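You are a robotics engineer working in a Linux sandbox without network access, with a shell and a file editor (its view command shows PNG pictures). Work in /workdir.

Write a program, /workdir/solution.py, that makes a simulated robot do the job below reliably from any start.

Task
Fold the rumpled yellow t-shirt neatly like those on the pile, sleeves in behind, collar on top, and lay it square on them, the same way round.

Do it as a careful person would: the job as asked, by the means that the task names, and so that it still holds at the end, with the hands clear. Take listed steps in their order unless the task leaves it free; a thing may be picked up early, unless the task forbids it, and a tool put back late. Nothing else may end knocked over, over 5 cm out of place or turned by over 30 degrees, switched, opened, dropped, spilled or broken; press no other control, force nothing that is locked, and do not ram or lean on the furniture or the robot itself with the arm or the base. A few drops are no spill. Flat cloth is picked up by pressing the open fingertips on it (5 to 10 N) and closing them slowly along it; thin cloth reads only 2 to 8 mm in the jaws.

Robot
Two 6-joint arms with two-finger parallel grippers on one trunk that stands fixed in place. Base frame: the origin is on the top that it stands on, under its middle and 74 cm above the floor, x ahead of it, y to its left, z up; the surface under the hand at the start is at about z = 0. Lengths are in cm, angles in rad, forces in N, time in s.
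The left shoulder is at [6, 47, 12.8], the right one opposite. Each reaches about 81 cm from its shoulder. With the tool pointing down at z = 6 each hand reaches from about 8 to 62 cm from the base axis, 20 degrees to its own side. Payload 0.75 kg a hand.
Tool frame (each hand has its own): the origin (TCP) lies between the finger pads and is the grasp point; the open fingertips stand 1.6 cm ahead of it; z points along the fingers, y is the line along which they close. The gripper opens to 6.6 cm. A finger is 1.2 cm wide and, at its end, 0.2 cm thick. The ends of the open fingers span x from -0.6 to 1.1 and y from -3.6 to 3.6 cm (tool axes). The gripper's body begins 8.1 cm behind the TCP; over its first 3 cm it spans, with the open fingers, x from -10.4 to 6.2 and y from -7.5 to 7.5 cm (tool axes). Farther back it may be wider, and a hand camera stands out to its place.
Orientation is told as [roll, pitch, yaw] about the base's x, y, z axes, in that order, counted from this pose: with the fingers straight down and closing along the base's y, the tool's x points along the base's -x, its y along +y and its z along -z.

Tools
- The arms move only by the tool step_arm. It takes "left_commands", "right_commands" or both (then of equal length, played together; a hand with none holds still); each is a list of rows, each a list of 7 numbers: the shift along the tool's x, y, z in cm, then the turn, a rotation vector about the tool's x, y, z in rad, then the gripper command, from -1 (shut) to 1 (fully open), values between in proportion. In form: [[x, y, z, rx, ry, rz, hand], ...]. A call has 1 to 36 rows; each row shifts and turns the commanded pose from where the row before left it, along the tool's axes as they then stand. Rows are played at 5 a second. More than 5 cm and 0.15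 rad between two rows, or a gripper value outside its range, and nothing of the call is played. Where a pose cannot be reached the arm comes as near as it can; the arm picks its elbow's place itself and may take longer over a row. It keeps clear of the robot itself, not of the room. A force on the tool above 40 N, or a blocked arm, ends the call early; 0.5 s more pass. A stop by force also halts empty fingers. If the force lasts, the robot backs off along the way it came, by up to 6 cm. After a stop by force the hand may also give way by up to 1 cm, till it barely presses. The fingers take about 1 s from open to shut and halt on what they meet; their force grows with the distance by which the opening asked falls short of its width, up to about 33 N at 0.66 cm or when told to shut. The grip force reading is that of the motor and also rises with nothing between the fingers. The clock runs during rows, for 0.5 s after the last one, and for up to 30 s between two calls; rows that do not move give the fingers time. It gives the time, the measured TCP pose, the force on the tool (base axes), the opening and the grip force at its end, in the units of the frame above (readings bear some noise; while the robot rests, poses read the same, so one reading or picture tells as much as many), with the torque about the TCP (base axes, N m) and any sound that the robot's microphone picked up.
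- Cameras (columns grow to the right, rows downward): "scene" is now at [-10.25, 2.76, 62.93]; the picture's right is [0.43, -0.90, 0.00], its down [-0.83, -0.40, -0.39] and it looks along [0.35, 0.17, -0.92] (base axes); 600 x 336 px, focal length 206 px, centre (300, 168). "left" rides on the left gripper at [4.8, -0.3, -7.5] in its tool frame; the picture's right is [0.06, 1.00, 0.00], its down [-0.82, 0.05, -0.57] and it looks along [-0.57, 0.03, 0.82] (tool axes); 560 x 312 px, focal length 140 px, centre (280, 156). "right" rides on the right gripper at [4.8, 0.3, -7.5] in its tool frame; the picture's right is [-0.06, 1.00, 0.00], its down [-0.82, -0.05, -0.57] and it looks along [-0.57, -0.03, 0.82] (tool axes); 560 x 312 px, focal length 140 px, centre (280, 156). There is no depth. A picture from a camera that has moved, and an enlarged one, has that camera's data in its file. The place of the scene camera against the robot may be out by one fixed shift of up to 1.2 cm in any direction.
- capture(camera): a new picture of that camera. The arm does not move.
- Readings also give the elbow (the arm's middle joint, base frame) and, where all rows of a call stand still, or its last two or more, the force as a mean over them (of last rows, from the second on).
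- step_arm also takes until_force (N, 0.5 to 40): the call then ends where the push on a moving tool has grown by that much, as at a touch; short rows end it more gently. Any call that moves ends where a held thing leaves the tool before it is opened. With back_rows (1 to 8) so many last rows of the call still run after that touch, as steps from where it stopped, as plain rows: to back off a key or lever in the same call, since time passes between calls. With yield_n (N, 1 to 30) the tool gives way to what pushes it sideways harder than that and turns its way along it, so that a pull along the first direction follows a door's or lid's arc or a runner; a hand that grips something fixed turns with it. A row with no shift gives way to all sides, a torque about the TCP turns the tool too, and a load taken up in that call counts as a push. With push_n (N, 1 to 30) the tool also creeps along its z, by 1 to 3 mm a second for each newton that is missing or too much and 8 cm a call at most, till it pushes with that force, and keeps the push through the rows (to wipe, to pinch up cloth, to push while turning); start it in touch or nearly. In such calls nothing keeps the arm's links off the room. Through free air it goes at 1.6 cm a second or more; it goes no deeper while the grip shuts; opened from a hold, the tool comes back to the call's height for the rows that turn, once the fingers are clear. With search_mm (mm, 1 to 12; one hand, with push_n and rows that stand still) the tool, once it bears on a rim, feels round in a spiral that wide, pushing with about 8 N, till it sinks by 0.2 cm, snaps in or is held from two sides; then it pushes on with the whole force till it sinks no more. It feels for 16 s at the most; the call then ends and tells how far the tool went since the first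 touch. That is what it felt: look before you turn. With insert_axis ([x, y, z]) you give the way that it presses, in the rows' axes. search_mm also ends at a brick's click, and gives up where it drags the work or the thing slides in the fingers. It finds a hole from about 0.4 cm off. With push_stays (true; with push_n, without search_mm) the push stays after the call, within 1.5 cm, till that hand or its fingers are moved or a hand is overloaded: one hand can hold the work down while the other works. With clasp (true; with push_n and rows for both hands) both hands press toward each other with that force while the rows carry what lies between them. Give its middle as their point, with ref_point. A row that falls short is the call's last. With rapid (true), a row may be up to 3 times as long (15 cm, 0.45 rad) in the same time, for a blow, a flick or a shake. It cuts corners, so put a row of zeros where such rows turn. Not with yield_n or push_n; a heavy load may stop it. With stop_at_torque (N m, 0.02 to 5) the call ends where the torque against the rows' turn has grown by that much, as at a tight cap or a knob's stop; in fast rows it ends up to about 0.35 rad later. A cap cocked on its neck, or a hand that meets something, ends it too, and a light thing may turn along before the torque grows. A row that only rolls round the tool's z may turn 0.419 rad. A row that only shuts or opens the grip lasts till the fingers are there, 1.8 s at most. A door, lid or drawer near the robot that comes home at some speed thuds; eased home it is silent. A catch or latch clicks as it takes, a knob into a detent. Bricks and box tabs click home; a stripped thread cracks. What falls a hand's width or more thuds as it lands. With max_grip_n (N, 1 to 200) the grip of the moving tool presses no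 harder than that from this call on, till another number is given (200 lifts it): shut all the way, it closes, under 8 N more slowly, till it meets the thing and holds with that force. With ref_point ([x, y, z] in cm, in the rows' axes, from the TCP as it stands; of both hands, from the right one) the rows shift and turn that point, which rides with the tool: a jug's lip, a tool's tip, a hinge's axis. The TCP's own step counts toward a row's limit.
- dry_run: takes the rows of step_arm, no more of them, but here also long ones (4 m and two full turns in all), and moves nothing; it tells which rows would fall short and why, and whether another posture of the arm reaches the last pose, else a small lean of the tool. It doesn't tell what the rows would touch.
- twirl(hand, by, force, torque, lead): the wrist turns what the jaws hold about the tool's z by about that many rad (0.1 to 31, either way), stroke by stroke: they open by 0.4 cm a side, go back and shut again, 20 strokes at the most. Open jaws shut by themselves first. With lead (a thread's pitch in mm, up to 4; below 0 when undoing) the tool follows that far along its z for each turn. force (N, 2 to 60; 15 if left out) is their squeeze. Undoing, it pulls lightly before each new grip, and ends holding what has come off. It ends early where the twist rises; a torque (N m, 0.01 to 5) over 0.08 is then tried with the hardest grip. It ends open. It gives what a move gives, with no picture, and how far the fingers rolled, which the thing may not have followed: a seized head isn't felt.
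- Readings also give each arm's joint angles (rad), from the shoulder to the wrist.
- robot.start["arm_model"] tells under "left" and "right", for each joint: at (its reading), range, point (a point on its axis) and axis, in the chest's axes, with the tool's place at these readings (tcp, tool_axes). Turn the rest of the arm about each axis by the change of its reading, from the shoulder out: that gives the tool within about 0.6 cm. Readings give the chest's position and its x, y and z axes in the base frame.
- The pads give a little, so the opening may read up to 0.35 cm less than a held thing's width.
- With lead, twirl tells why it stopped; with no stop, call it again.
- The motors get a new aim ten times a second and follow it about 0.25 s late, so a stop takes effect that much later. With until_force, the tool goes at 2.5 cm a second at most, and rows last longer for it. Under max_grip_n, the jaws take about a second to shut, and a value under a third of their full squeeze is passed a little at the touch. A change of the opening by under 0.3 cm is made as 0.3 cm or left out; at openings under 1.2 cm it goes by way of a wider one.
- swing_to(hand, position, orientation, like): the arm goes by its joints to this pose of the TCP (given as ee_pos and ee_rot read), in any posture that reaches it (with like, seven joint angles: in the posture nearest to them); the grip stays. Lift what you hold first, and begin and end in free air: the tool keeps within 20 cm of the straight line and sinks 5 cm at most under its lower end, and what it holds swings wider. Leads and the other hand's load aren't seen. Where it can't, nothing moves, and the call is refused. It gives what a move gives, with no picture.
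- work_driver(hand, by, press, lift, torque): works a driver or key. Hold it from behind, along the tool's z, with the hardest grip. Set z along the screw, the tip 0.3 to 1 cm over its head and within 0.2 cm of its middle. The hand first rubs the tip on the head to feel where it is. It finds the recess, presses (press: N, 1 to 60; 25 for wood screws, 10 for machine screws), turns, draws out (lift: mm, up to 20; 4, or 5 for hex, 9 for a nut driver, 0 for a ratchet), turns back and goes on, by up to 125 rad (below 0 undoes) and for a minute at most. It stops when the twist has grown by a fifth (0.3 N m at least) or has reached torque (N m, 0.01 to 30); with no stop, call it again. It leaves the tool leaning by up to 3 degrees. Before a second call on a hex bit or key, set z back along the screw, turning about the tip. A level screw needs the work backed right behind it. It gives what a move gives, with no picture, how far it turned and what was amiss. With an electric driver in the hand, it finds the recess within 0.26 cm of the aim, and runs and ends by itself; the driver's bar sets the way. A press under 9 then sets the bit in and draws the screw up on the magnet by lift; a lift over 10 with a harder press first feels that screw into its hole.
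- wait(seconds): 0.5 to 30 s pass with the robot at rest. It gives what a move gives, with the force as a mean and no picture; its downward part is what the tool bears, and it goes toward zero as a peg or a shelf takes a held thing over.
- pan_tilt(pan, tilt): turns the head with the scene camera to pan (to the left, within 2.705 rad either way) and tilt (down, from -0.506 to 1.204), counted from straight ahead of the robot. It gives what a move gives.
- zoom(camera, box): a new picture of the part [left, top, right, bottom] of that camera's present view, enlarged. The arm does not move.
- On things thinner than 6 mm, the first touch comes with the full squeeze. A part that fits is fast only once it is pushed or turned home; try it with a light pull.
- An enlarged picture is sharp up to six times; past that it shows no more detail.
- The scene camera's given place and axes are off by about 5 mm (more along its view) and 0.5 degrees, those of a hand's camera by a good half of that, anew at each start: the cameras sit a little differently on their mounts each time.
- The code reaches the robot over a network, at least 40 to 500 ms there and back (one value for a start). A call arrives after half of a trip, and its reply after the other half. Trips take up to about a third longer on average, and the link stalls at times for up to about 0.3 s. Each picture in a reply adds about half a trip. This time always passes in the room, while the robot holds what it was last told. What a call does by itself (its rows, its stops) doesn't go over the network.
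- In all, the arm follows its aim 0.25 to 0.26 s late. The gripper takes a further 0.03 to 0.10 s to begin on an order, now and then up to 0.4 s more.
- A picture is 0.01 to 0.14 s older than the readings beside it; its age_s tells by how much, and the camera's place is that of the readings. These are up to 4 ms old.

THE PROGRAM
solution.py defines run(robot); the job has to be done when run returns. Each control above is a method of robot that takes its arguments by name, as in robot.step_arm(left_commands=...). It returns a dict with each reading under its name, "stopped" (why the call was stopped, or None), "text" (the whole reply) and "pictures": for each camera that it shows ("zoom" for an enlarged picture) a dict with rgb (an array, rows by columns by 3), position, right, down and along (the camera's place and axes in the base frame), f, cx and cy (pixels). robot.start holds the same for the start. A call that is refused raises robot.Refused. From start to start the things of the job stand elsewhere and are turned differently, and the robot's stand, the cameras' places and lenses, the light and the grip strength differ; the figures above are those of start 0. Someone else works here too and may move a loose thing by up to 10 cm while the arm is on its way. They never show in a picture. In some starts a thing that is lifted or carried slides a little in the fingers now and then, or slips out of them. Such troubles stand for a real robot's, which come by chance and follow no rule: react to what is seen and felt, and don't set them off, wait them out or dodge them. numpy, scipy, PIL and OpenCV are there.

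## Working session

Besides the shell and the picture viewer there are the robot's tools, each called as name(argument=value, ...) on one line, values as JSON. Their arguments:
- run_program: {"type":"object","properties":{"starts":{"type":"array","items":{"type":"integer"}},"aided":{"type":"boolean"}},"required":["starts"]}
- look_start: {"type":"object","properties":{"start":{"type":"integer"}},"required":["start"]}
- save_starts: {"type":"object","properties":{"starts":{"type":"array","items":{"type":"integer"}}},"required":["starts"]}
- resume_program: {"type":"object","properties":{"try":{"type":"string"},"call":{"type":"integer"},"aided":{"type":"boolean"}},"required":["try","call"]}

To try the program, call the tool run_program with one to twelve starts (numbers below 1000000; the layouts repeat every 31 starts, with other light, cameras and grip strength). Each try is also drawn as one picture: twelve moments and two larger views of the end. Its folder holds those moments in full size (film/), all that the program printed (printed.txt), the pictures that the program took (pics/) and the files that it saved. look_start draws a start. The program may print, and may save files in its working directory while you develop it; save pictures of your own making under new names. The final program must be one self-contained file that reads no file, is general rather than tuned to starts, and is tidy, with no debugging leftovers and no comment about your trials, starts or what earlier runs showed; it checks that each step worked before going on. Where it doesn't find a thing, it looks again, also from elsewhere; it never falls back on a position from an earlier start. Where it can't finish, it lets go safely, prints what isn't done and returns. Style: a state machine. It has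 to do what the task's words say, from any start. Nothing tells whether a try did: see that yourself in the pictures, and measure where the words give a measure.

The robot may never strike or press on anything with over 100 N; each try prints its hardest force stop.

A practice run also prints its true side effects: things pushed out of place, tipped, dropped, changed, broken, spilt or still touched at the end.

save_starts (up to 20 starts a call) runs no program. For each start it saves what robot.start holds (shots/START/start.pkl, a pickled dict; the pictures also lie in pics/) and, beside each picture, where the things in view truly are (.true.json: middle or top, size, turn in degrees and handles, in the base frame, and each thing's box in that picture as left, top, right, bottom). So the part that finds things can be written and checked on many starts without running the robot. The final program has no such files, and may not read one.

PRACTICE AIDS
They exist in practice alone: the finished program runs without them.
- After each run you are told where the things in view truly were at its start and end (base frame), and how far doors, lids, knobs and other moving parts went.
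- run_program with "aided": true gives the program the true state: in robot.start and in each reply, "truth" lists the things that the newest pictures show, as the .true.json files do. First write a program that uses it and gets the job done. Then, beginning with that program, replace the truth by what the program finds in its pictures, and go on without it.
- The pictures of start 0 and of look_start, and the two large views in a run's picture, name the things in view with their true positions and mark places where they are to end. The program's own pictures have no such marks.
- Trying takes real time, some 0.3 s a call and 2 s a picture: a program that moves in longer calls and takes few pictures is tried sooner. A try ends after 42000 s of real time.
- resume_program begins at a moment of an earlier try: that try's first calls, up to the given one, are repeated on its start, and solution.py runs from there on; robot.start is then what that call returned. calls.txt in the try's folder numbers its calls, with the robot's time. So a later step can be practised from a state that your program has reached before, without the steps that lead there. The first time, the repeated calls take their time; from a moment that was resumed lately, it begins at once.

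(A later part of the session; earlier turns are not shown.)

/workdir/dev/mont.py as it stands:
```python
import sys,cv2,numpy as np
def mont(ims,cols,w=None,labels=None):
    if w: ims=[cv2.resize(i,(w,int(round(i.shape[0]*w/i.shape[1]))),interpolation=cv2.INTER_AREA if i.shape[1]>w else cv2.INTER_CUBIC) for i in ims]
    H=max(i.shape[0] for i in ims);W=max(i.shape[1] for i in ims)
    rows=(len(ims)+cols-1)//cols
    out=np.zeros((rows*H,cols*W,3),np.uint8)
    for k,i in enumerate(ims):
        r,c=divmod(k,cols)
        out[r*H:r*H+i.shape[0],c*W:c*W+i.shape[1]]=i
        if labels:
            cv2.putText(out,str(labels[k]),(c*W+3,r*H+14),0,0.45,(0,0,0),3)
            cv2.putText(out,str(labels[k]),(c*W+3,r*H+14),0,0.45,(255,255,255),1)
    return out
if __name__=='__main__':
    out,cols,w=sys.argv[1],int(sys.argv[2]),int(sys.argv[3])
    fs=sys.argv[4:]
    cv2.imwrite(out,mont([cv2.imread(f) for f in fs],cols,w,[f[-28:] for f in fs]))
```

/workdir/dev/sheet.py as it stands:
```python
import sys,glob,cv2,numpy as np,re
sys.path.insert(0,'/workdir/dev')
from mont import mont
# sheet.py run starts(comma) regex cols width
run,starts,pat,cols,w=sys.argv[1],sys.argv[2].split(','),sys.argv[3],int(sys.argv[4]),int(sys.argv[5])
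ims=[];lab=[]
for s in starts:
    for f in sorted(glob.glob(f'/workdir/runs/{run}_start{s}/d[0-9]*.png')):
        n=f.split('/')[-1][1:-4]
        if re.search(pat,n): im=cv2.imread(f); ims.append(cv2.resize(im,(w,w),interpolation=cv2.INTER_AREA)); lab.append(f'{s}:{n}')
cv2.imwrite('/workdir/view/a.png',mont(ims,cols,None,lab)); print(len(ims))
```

View /workdir/view/a.png

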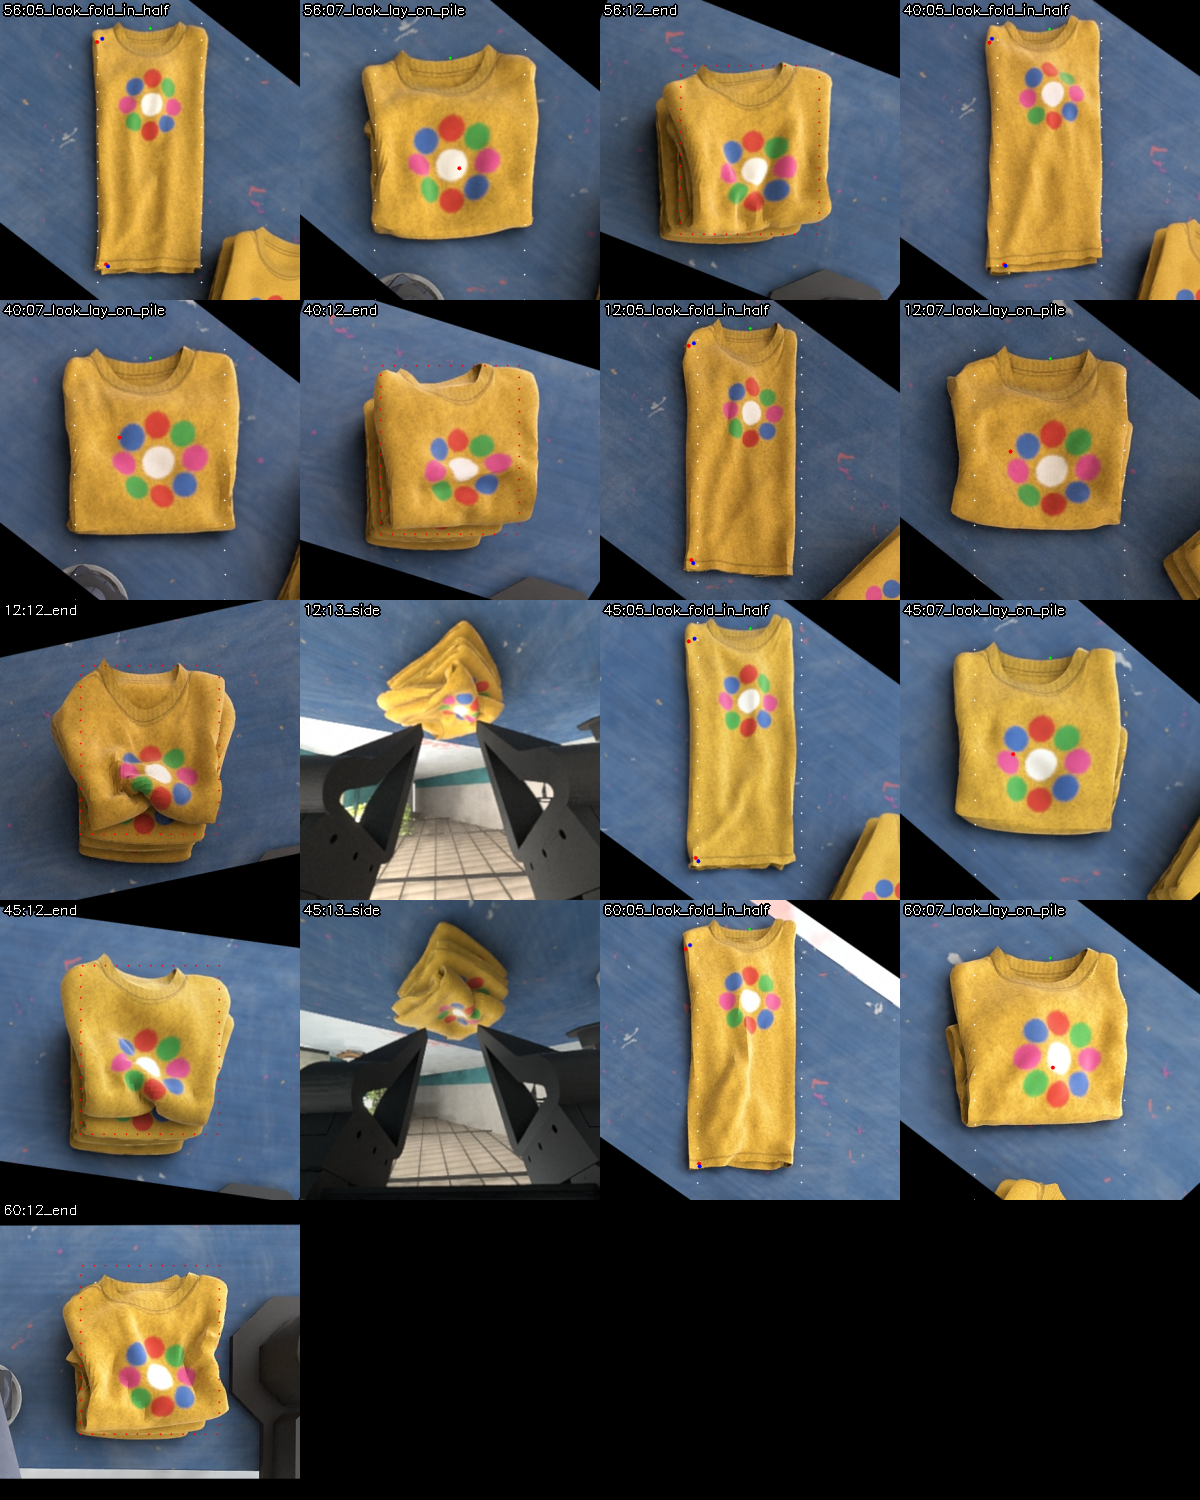

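```bash
cd /workdir && python dev/sheet.py 026 12,45,40,60 'held' 4 330; for s in 12 45 40; do sed -n '/LAY_ON_PILE$/,$p' runs/026_start$s/log.txt | grep -E "plan|carry|truth hands" | cut -c1-240; done
```

```text
16
   plan [0.0, 0.0] 21.9 [] {'l': [(0.5, -0.2, -0.8), (0.5, -0.4, -0.7), (1.0, 0.2, -0.0), (0.7, 0.2, -0.7)], 'r': [(0.5, -0.0, -0.8), (0.9, -0.2, -0.4), (0.7, -0.3, -0.6), (0.5, 0.0, -0.8)]} 0.1s
     carry [125] 235s/5126 l [18.2  8.7 22.6] lag[ 0.2 -0.2 -1.6] w0.74 q[ 1.1 -0.3  2.   0.4  0.9  1.7] | r [25.7 -0.6 22.2] lag[-0.1  0.1 -2. ] w0.78 q[0.8 0.6 1.1 1.1 1.7 0.4]
       truth hands(0.0 0.0 22.4) neck (0.1 5.9 10.1) own (-8.2 3.4 8.9) (8.9 1.0 9.1) (-3.9 5.2 13.7) (-1.4 5.7 14.1) top 25.9 open 0.17 
     carry [129] 241s/5232 l [ 40.8 -22.1  21.6] lag[ 0.4 -0.6 -2.6] w0.70 q[0.9 1.  0.6 1.4 0.6 0.6] | r [ 38.1 -33.6  24.1] lag[ 0.1  0.1 -0.1] w0.78 q[-0.1  0.1  1.7  0.9  1.7  0.3]
       truth hands(0.0 0.0 22.8) neck (1.8 5.2 9.9) own (-6.2 1.9 6.6) (10.5 0.5 11.3) (-2.4 4.0 12.6) (-1.1 5.1 12.8) top 27.6 open 0.16 
     carry [131] 243s/5277 l [ 35.1 -20.   12.5] lag[ 0.4 -0.3 -3.9] w0.70 q[1.  0.9 0.9 0.9 0.6 1.1] | r [ 32.8 -32.8  14.4] lag[ 0.3 -0.2 -0.1] w0.78 q[-0.1 -0.   2.1  0.9  1.5  0.1]
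       truth hands(0.0 0.0 13.4) neck (0.0 10.7 3.8) own (-5.8 7.4 5.2) (9.2 5.4 3.3) (-3.3 8.1 7.4) (-3.7 9.7 6.8) top 17.7 open 0.22 
     carry [133] 246s/5348 l [ 26.9 -17.9   7.4] lag[ 1.5  0.4 -2.3] w0.70 q[1.2 0.8 1.1 0.4 0.6 1. ] | r [ 23.3 -30.6   7.9] lag[ 0.3 -0.1  0.1] w0.74 q[ 0.3 -0.5  2.6  0.7  0.8  0.1]
       truth hands(0.0 0.0 7.7) neck (-1.4 15.4 7.6) own (-8.5 14.2 6.1) (9.6 14.7 5.7) (-4.4 10.5 7.1) (-4.8 11.9 8.0) top 11.0 open 0.27 
   plan [0.0, 0.0] 16.3 [] {'l': [(0.5, -0.2, -0.8), (0.5, -0.4, -0.7), (0.9, -0.0, -0.4), (0.7, -0.0, -0.7)], 'r': [(0.5, -0.2, -0.8), (0.9, -0.2, -0.4), (0.7, -0.3, -0.6), (0.5, -0.0, -0.8)]} 0.1s
     carry [126] 242s/5199 l [17.9  7.6 23. ] lag[-0.2  0.2 -1.2] w0.70 q[ 1.2 -0.3  2.   0.4  0.8 -1.3] | r [25.4 -1.  22.9] lag[-0.3  0.2 -1.3] w0.67 q[0.8 0.6 1.1 1.1 1.7 0.4]
       truth hands(0.0 0.0 22.9) neck (-1.7 6.2 9.9) own (-6.7 4.3 8.8) (6.1 1.6 10.6) (-4.3 5.2 14.0) (1.3 6.3 15.0) top 26.3 open 0.17 
     carry [130] 248s/5301 l [ 37.6 -17.4  23.3] lag[ 0.1  0.1 -0.9] w0.70 q[ 1.   0.7  0.8  0.7  0.7 -1.8] | r [ 39.1 -28.9  23.5] lag[-0.1  0.  -0.7] w0.67 q[0.1 0.3 1.4 0.8 1.9 0.2]
       truth hands(0.0 0.0 23.4) neck (-1.7 5.6 9.9) own (-7.0 2.8 8.8) (7.4 1.8 11.3) (-3.7 4.3 12.9) (0.5 5.7 15.0) top 26.3 open 0.16 
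     carry [132] 250s/5341 l [ 31.9 -18.6  14.6] lag[-0.1 -0.1 -0.7] w0.70 q[ 1.   0.8  1.   1.1  0.7 -2.3] | r [ 33.6 -29.6  15. ] lag[-0.3  0.1 -0.2] w0.67 q[ 0.1  0.2  1.9  0.8  1.7 -0. ]
       truth hands(0.0 0.0 14.8) neck (-1.4 10.6 3.6) own (-6.3 9.1 2.9) (7.6 6.3 6.5) (-3.3 9.4 6.8) (0.4 8.9 8.6) top 17.6 open 0.2 
     carry [134] 252s/5395 l [ 23.5 -19.5   6.7] lag[ 0.8  0.2 -1.6] w0.70 q[ 1.3  0.8  1.1  0.2  0.5 -1.8] | r [ 24.7 -31.1   8. ] lag[0.1 0.1 0.1] w0.67 q[ 0.2 -0.3  2.5  0.7  1.  -0.3]
       truth hands(0.0 0.0 7.4) neck (-1.9 15.8 7.1) own (-7.5 16.1 7.3) (7.0 12.7 7.0) (-3.7 12.4 8.4) (-0.1 11.0 9.5) top 10.7 open 0.26 
   plan [0.0, 0.0] 16.0 [] {'l': [(0.5, -0.2, -0.8), (0.7, -0.3, -0.6), (0.9, -0.2, -0.4), (0.7, -0.0, -0.7)], 'r': [(0.5, -0.1, -0.8), (0.7, -0.3, -0.6), (0.7, -0.3, -0.6), (0.5, 0.0, -0.8)]} 0.1s
     carry [137] 257s/5326 l [16.1  9.3 22.9] lag[ 0.3  0.3 -1.3] w0.81 q[ 1.3 -0.4  2.2  0.1  0.5 -1.1] | r [22.6 -0.3 23.3] lag[-0.4 -0.1 -0.9] w0.59 q[0.9 0.6 1.  0.9 1.8 0.6]
       truth hands(0.0 0.0 23.1) neck (-1.2 5.8 10.6) own (-7.8 1.4 10.2) (5.3 1.3 13.1) (-1.7 4.4 13.3) (1.2 6.3 16.9) top 27.9 open 0.16 
     carry [141] 263s/5441 l [ 33.4 -15.   22.7] lag[-0.4  0.  -1.5] w0.81 q[ 1.   0.6  1.1  0.9  0.7 -2. ] | r [ 37.1 -25.9  24. ] lag[-0.2  0.3 -0.2] w0.59 q[0.2 0.3 1.4 0.8 1.9 0.2]
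       truth hands(0.0 0.0 23.4) neck (0.1 5.4 10.0) own (-6.6 1.0 9.0) (6.3 1.3 13.2) (-0.6 4.4 12.9) (1.8 6.1 16.6) top 28.0 open 0.17 
     carry [143] 265s/5535 l [ 29.4 -16.4  14.7] lag[ 0.5  0.3 -1.2] w0.81 q[ 1.1  0.7  1.   0.7  0.8 -1.9] | r [ 32.1 -28.1  14.3] lag[-0.   0.  -0.3] w0.59 q[ 0.2  0.2  1.8  0.7  1.7 -0. ]
       truth hands(0.0 0.0 14.5) neck (-2.1 9.0 2.9) own (-7.5 5.0 6.6) (4.9 7.1 6.1) (-2.6 8.3 6.2) (0.7 8.3 8.9) top 17.9 open 0.2 
     carry [145] 268s/5641 l [ 19.9 -19.1   7.6] lag[ 1.   0.5 -1.3] w0.81 q[ 1.4  0.7  1.2 -0.2  0.5 -1.3] | r [ 23.3 -30.8   7.9] lag[ 0.4 -0.1 -0.1] w0.59 q[ 0.3 -0.3  2.5  0.6  1.1 -0.4]
       truth hands(0.0 0.0 7.7) neck (-1.8 14.9 6.5) own (-8.1 12.7 7.6) (5.5 12.9 7.1) (-2.1 11.4 8.8) (1.1 10.0 8.6) top 11.5 open 0.26 
```

View /workdir/view/a.png

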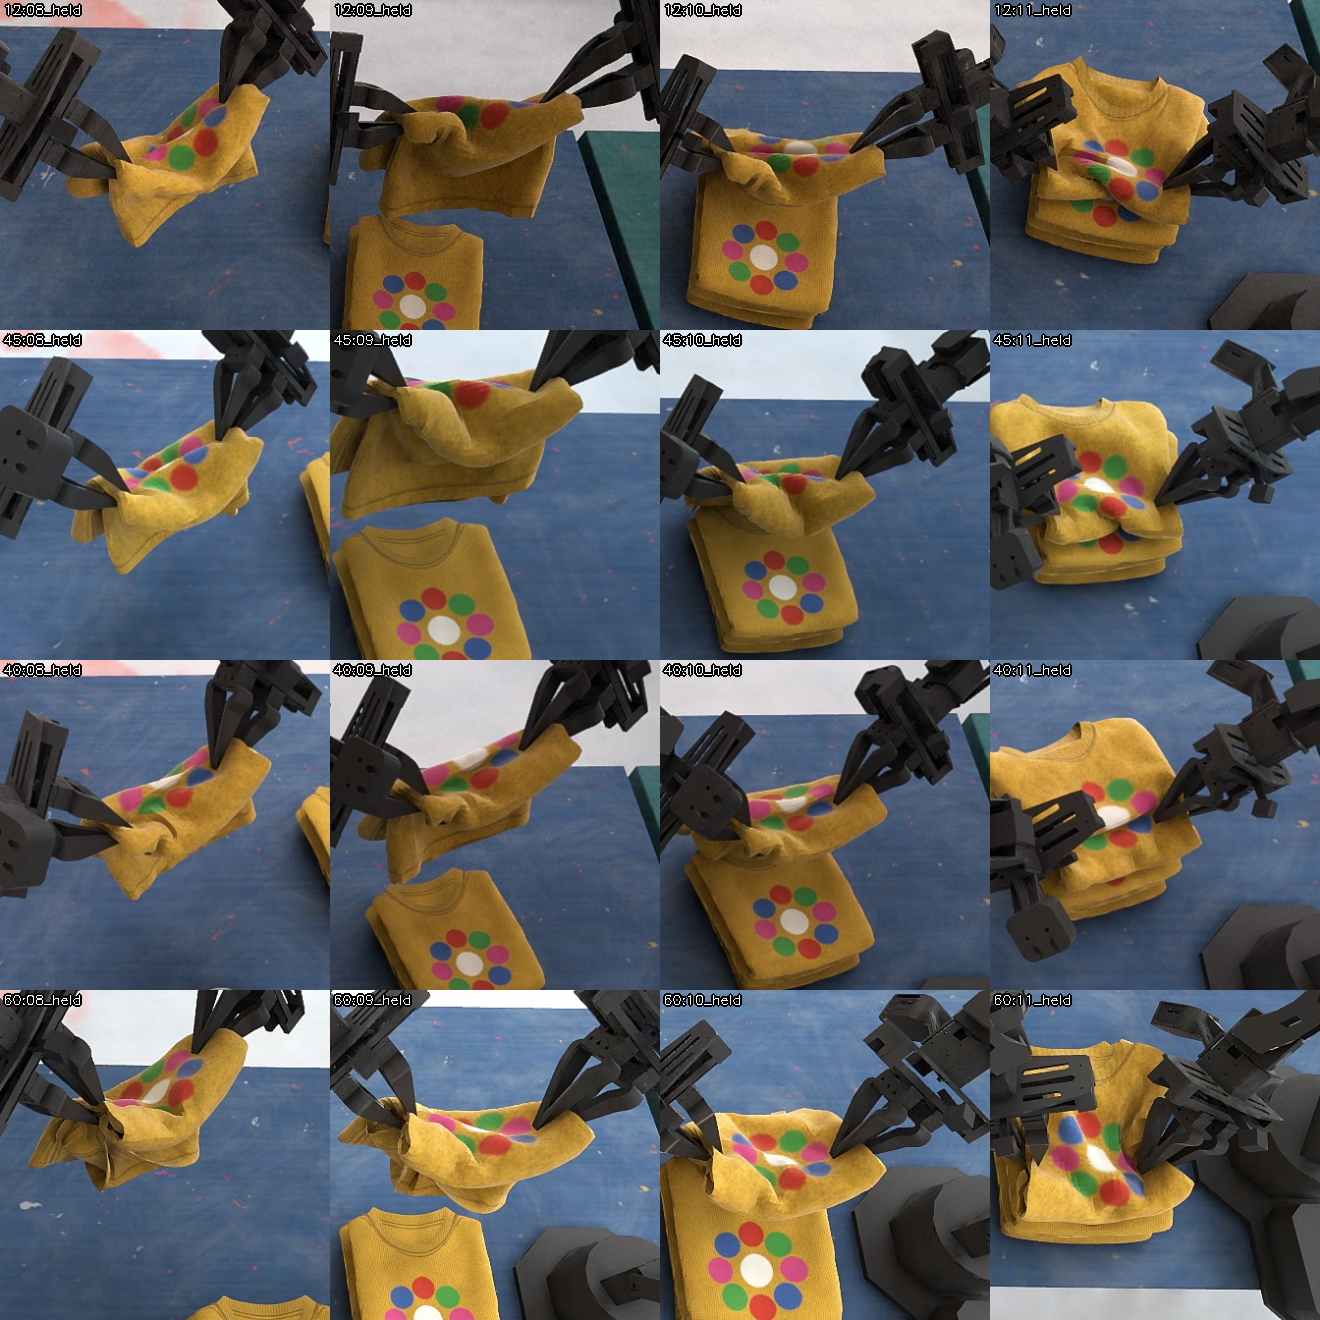

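```bash
cd /workdir && ls runs/025_start25/d*.png | xargs -n1 basename | tr '\n' ' '; python - <<'EOF'
import sys,glob,cv2; sys.path.insert(0,'/workdir/dev')
from mont import mont
fs=[f for f in sorted(glob.glob('/workdir/runs/025_start25/d*.png')) if f.endswith(('held.png','end.png'))][:5]+[f for f in sorted(glob.glob('/workdir/runs/026_start56/d*.png')) if f.endswith(('held.png','end.png'))]
cv2.imwrite('/workdir/view/a.png',mont([cv2.resize(cv2.imread(f),(300,300)) for f in fs],5,None,[f[14:] for f in fs]))
EOF
sed -n '/LAY_ON_PILE$/,$p' runs/026_start56/log.txt | grep -E "plan|carry" | cut -c1-240; sed -n '/LAY_ON_PILE$/,$p' runs/026_start60/log.txt | grep -E "plan|carry" | cut -c1-240
```

```text
d01_look_lay_on_pile.png d02_grip_left.png d03_grip_right.png d04_held.png d05_held_left.png d06_held_right.png d07_held.png d08_held_left.png d09_held_right.png d10_held.png d11_held.png d12_end.png d13_side.png    plan [0.0, 0.0] 10.5 [] {'l': [(0.5, -0.0, -0.8), (0.7, -0.3, -0.6), (0.7, -0.3, -0.6), (0.7, -0.0, -0.7)], 'r': [(0.5, -0.0, -0.8), (0.9, -0.2, -0.4), (0.7, -0.3, -0.6), (0.5, -0.0, -0.8)]} 0.1s
     carry [127] 209s/4735 l [14.7 12.1 23.2] lag[ 0.2  0.3 -1. ] w0.86 q[ 1.4 -0.5  2.3 -0.1  0.5 -0.8] | r [21.6  3.5 22.1] lag[-0.2  0.3 -2.1] w0.86 q[0.9 0.6 1.1 1.1 1.6 0.5]
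     carry [131] 214s/4928 l [ 30.5 -14.5  23.5] lag[-0.3 -0.  -0.7] w0.84 q[ 1.1  0.6  0.9  0.6  0.9 -1.7] | r [ 35.1 -24.6  23.6] lag[ 0.1  0.3 -0.6] w0.86 q[0.3 0.3 1.4 0.8 1.9 0.2]
     carry [133] 216s/4979 l [ 26.5 -16.3  15.1] lag[0.4 0.2 0. ] w0.84 q[ 1.1  0.6  1.2  0.7  0.6 -1.8] | r [ 29.9 -27.   14.7] lag[ 0.   0.2 -0.3] w0.86 q[ 0.2  0.2  1.9  0.7  1.7 -0.1]
     carry [135] 218s/5052 l [ 17.4 -19.8   7.1] lag[ 0.8  0.5 -0.6] w0.84 q[ 1.5  0.7  1.1 -0.4  0.5 -1. ] | r [ 21.2 -30.7   7.9] lag[ 0.1  0.1 -0. ] w0.84 q[ 0.3 -0.3  2.5  0.6  1.1 -0.4]
   plan [0.0, 0.0] 12.9 [] {'l': [(0.5, 0.0, -0.8), (0.5, -0.4, -0.7), (0.7, -0.3, -0.6), (0.5, -0.3, -0.8)], 'r': [(0.5, -0.0, -0.8), (0.9, -0.2, -0.4), (0.5, -0.4, -0.7), (0.4, -0.5, -0.7)]} 0.1s
     carry [125] 257s/5289 l [26.4 -1.5 22.6] lag[-0.2 -0.2 -1.6] w0.82 q[1.  0.1 1.5 0.5 0.9 1.7] | r [ 34.  -10.7  23.3] lag[-0.2  0.2 -0.9] w0.63 q[0.5 0.6 1.1 1.  1.9 0.3]
     carry [129] 264s/5398 l [ 16.5 -15.7  23.3] lag[ 0.4  0.1 -0.9] w0.80 q[1.2 0.5 1.  0.7 1.  1.3] | r [ 16.3 -28.   24. ] lag[ 0.1 -0.  -0.2] w0.63 q[ 0.4 -0.5  2.1  0.7  1.7  0.5]
     carry [131] 266s/5459 l [ 10.6 -16.   13.4] lag[ 0.3 -0.1 -1.8] w0.80 q[1.3 0.5 1.3 0.9 0.7 1.1] | r [ 11.  -28.2  14.5] lag[ 0.4 -0.2 -0.1] w0.63 q[ 0.5 -0.6  2.5  0.7  1.4  0.4]
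     carry [133] 270s/5574 l [  1.4 -15.6   8.7] lag[ 0.6  0.3 -0.8] w0.76 q[1.5 0.7 1.1 0.4 1.  1.2] | r [  1.4 -28.    7.6] lag[ 0.5 -0.  -0.3] w0.63 q[ 1.  -0.6  2.8  0.8  1.1  0.4]
```

View /workdir/view/a.png

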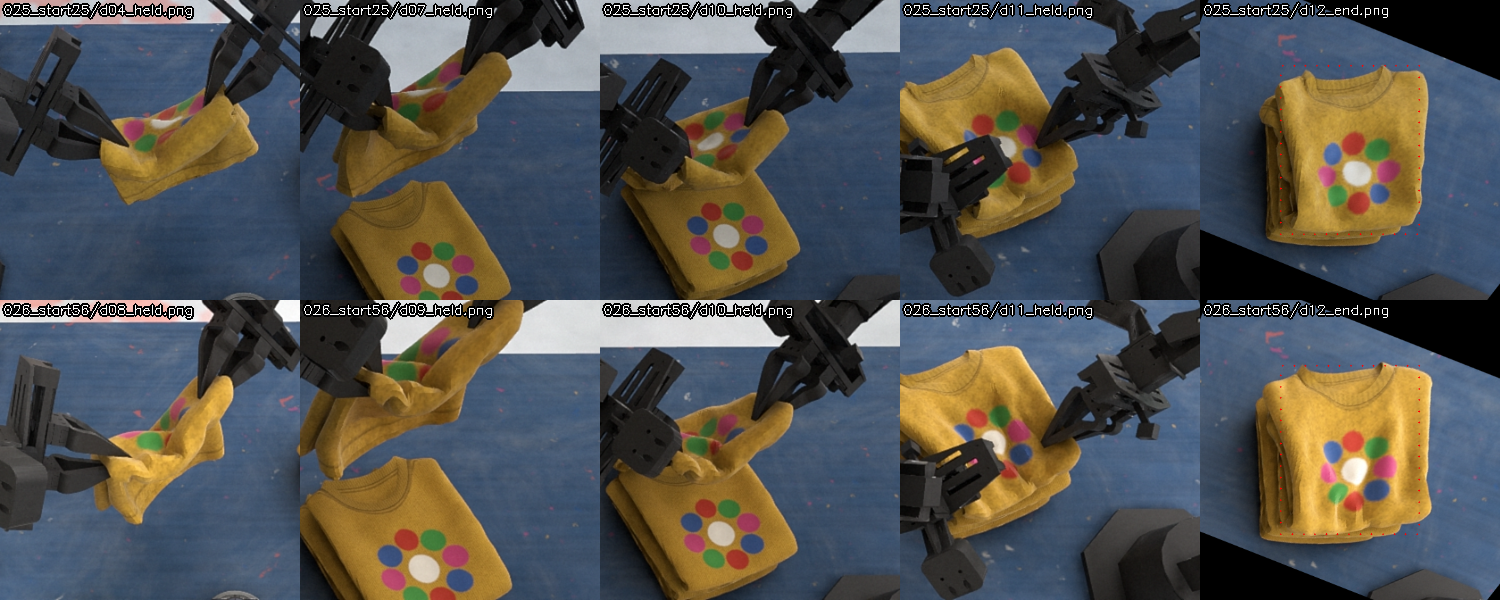

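```bash
cd /workdir && python dev/sheet.py 026 55,58,36,39,52 '0[2-9]_look' 7 215
```

```text
25
```

View /workdir/view/a.png

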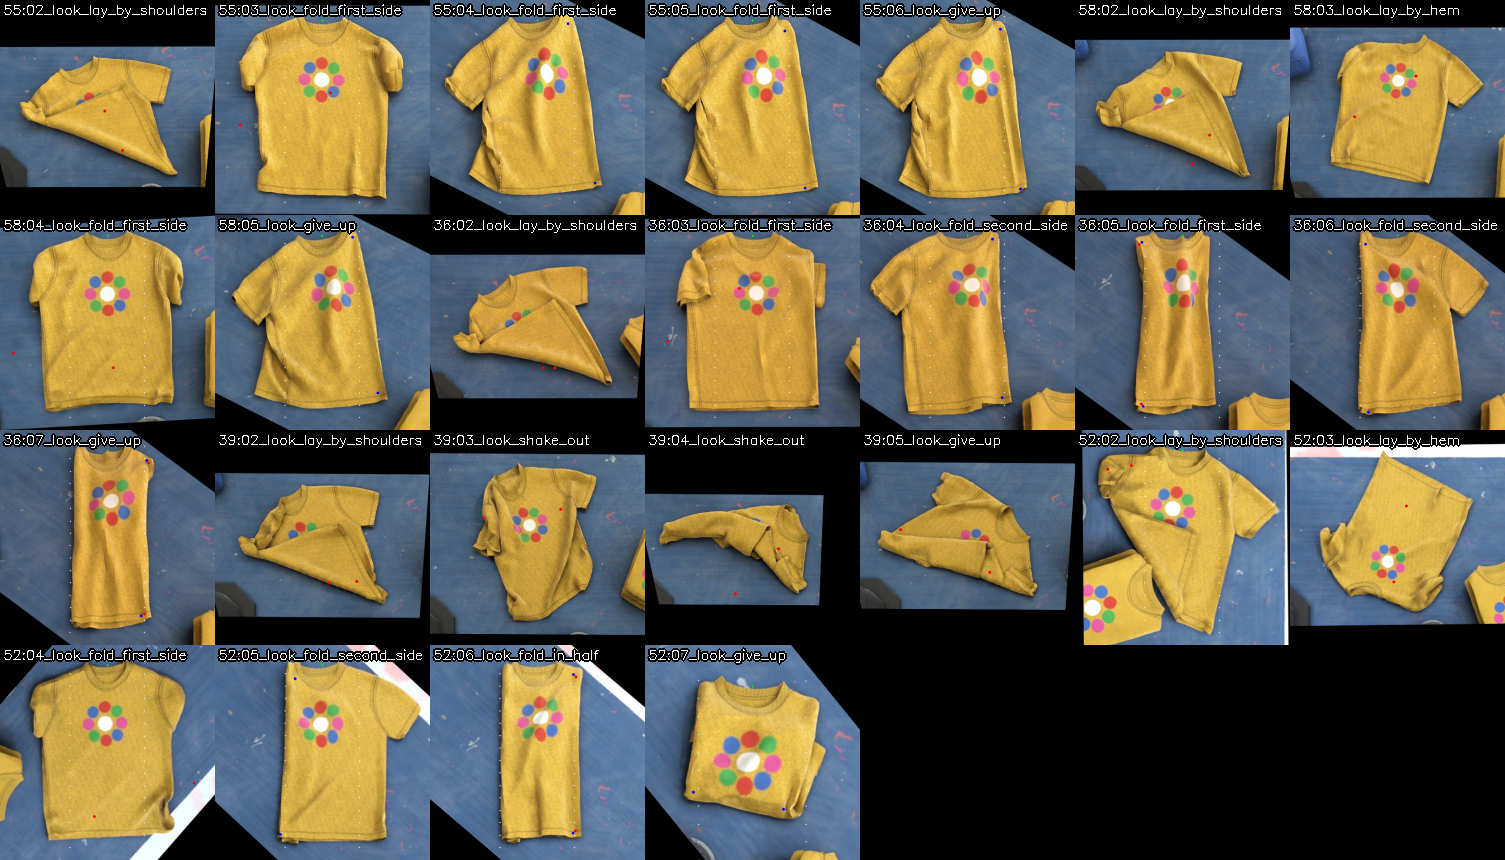

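```bash
cd /workdir; ls; wc -l src/*
```

```text
dev
old
pics
runs
shots
solution.py
src
start0
view
  167 src/a_geometry.py
  129 src/b_motion.py
  116 src/c_vision.py
  133 src/d_pattern.py
  250 src/e_room.py
  199 src/f_plan.py
  196 src/g_hands.py
  216 src/h_survey.py
  496 src/i_job.py
 1902 total
```

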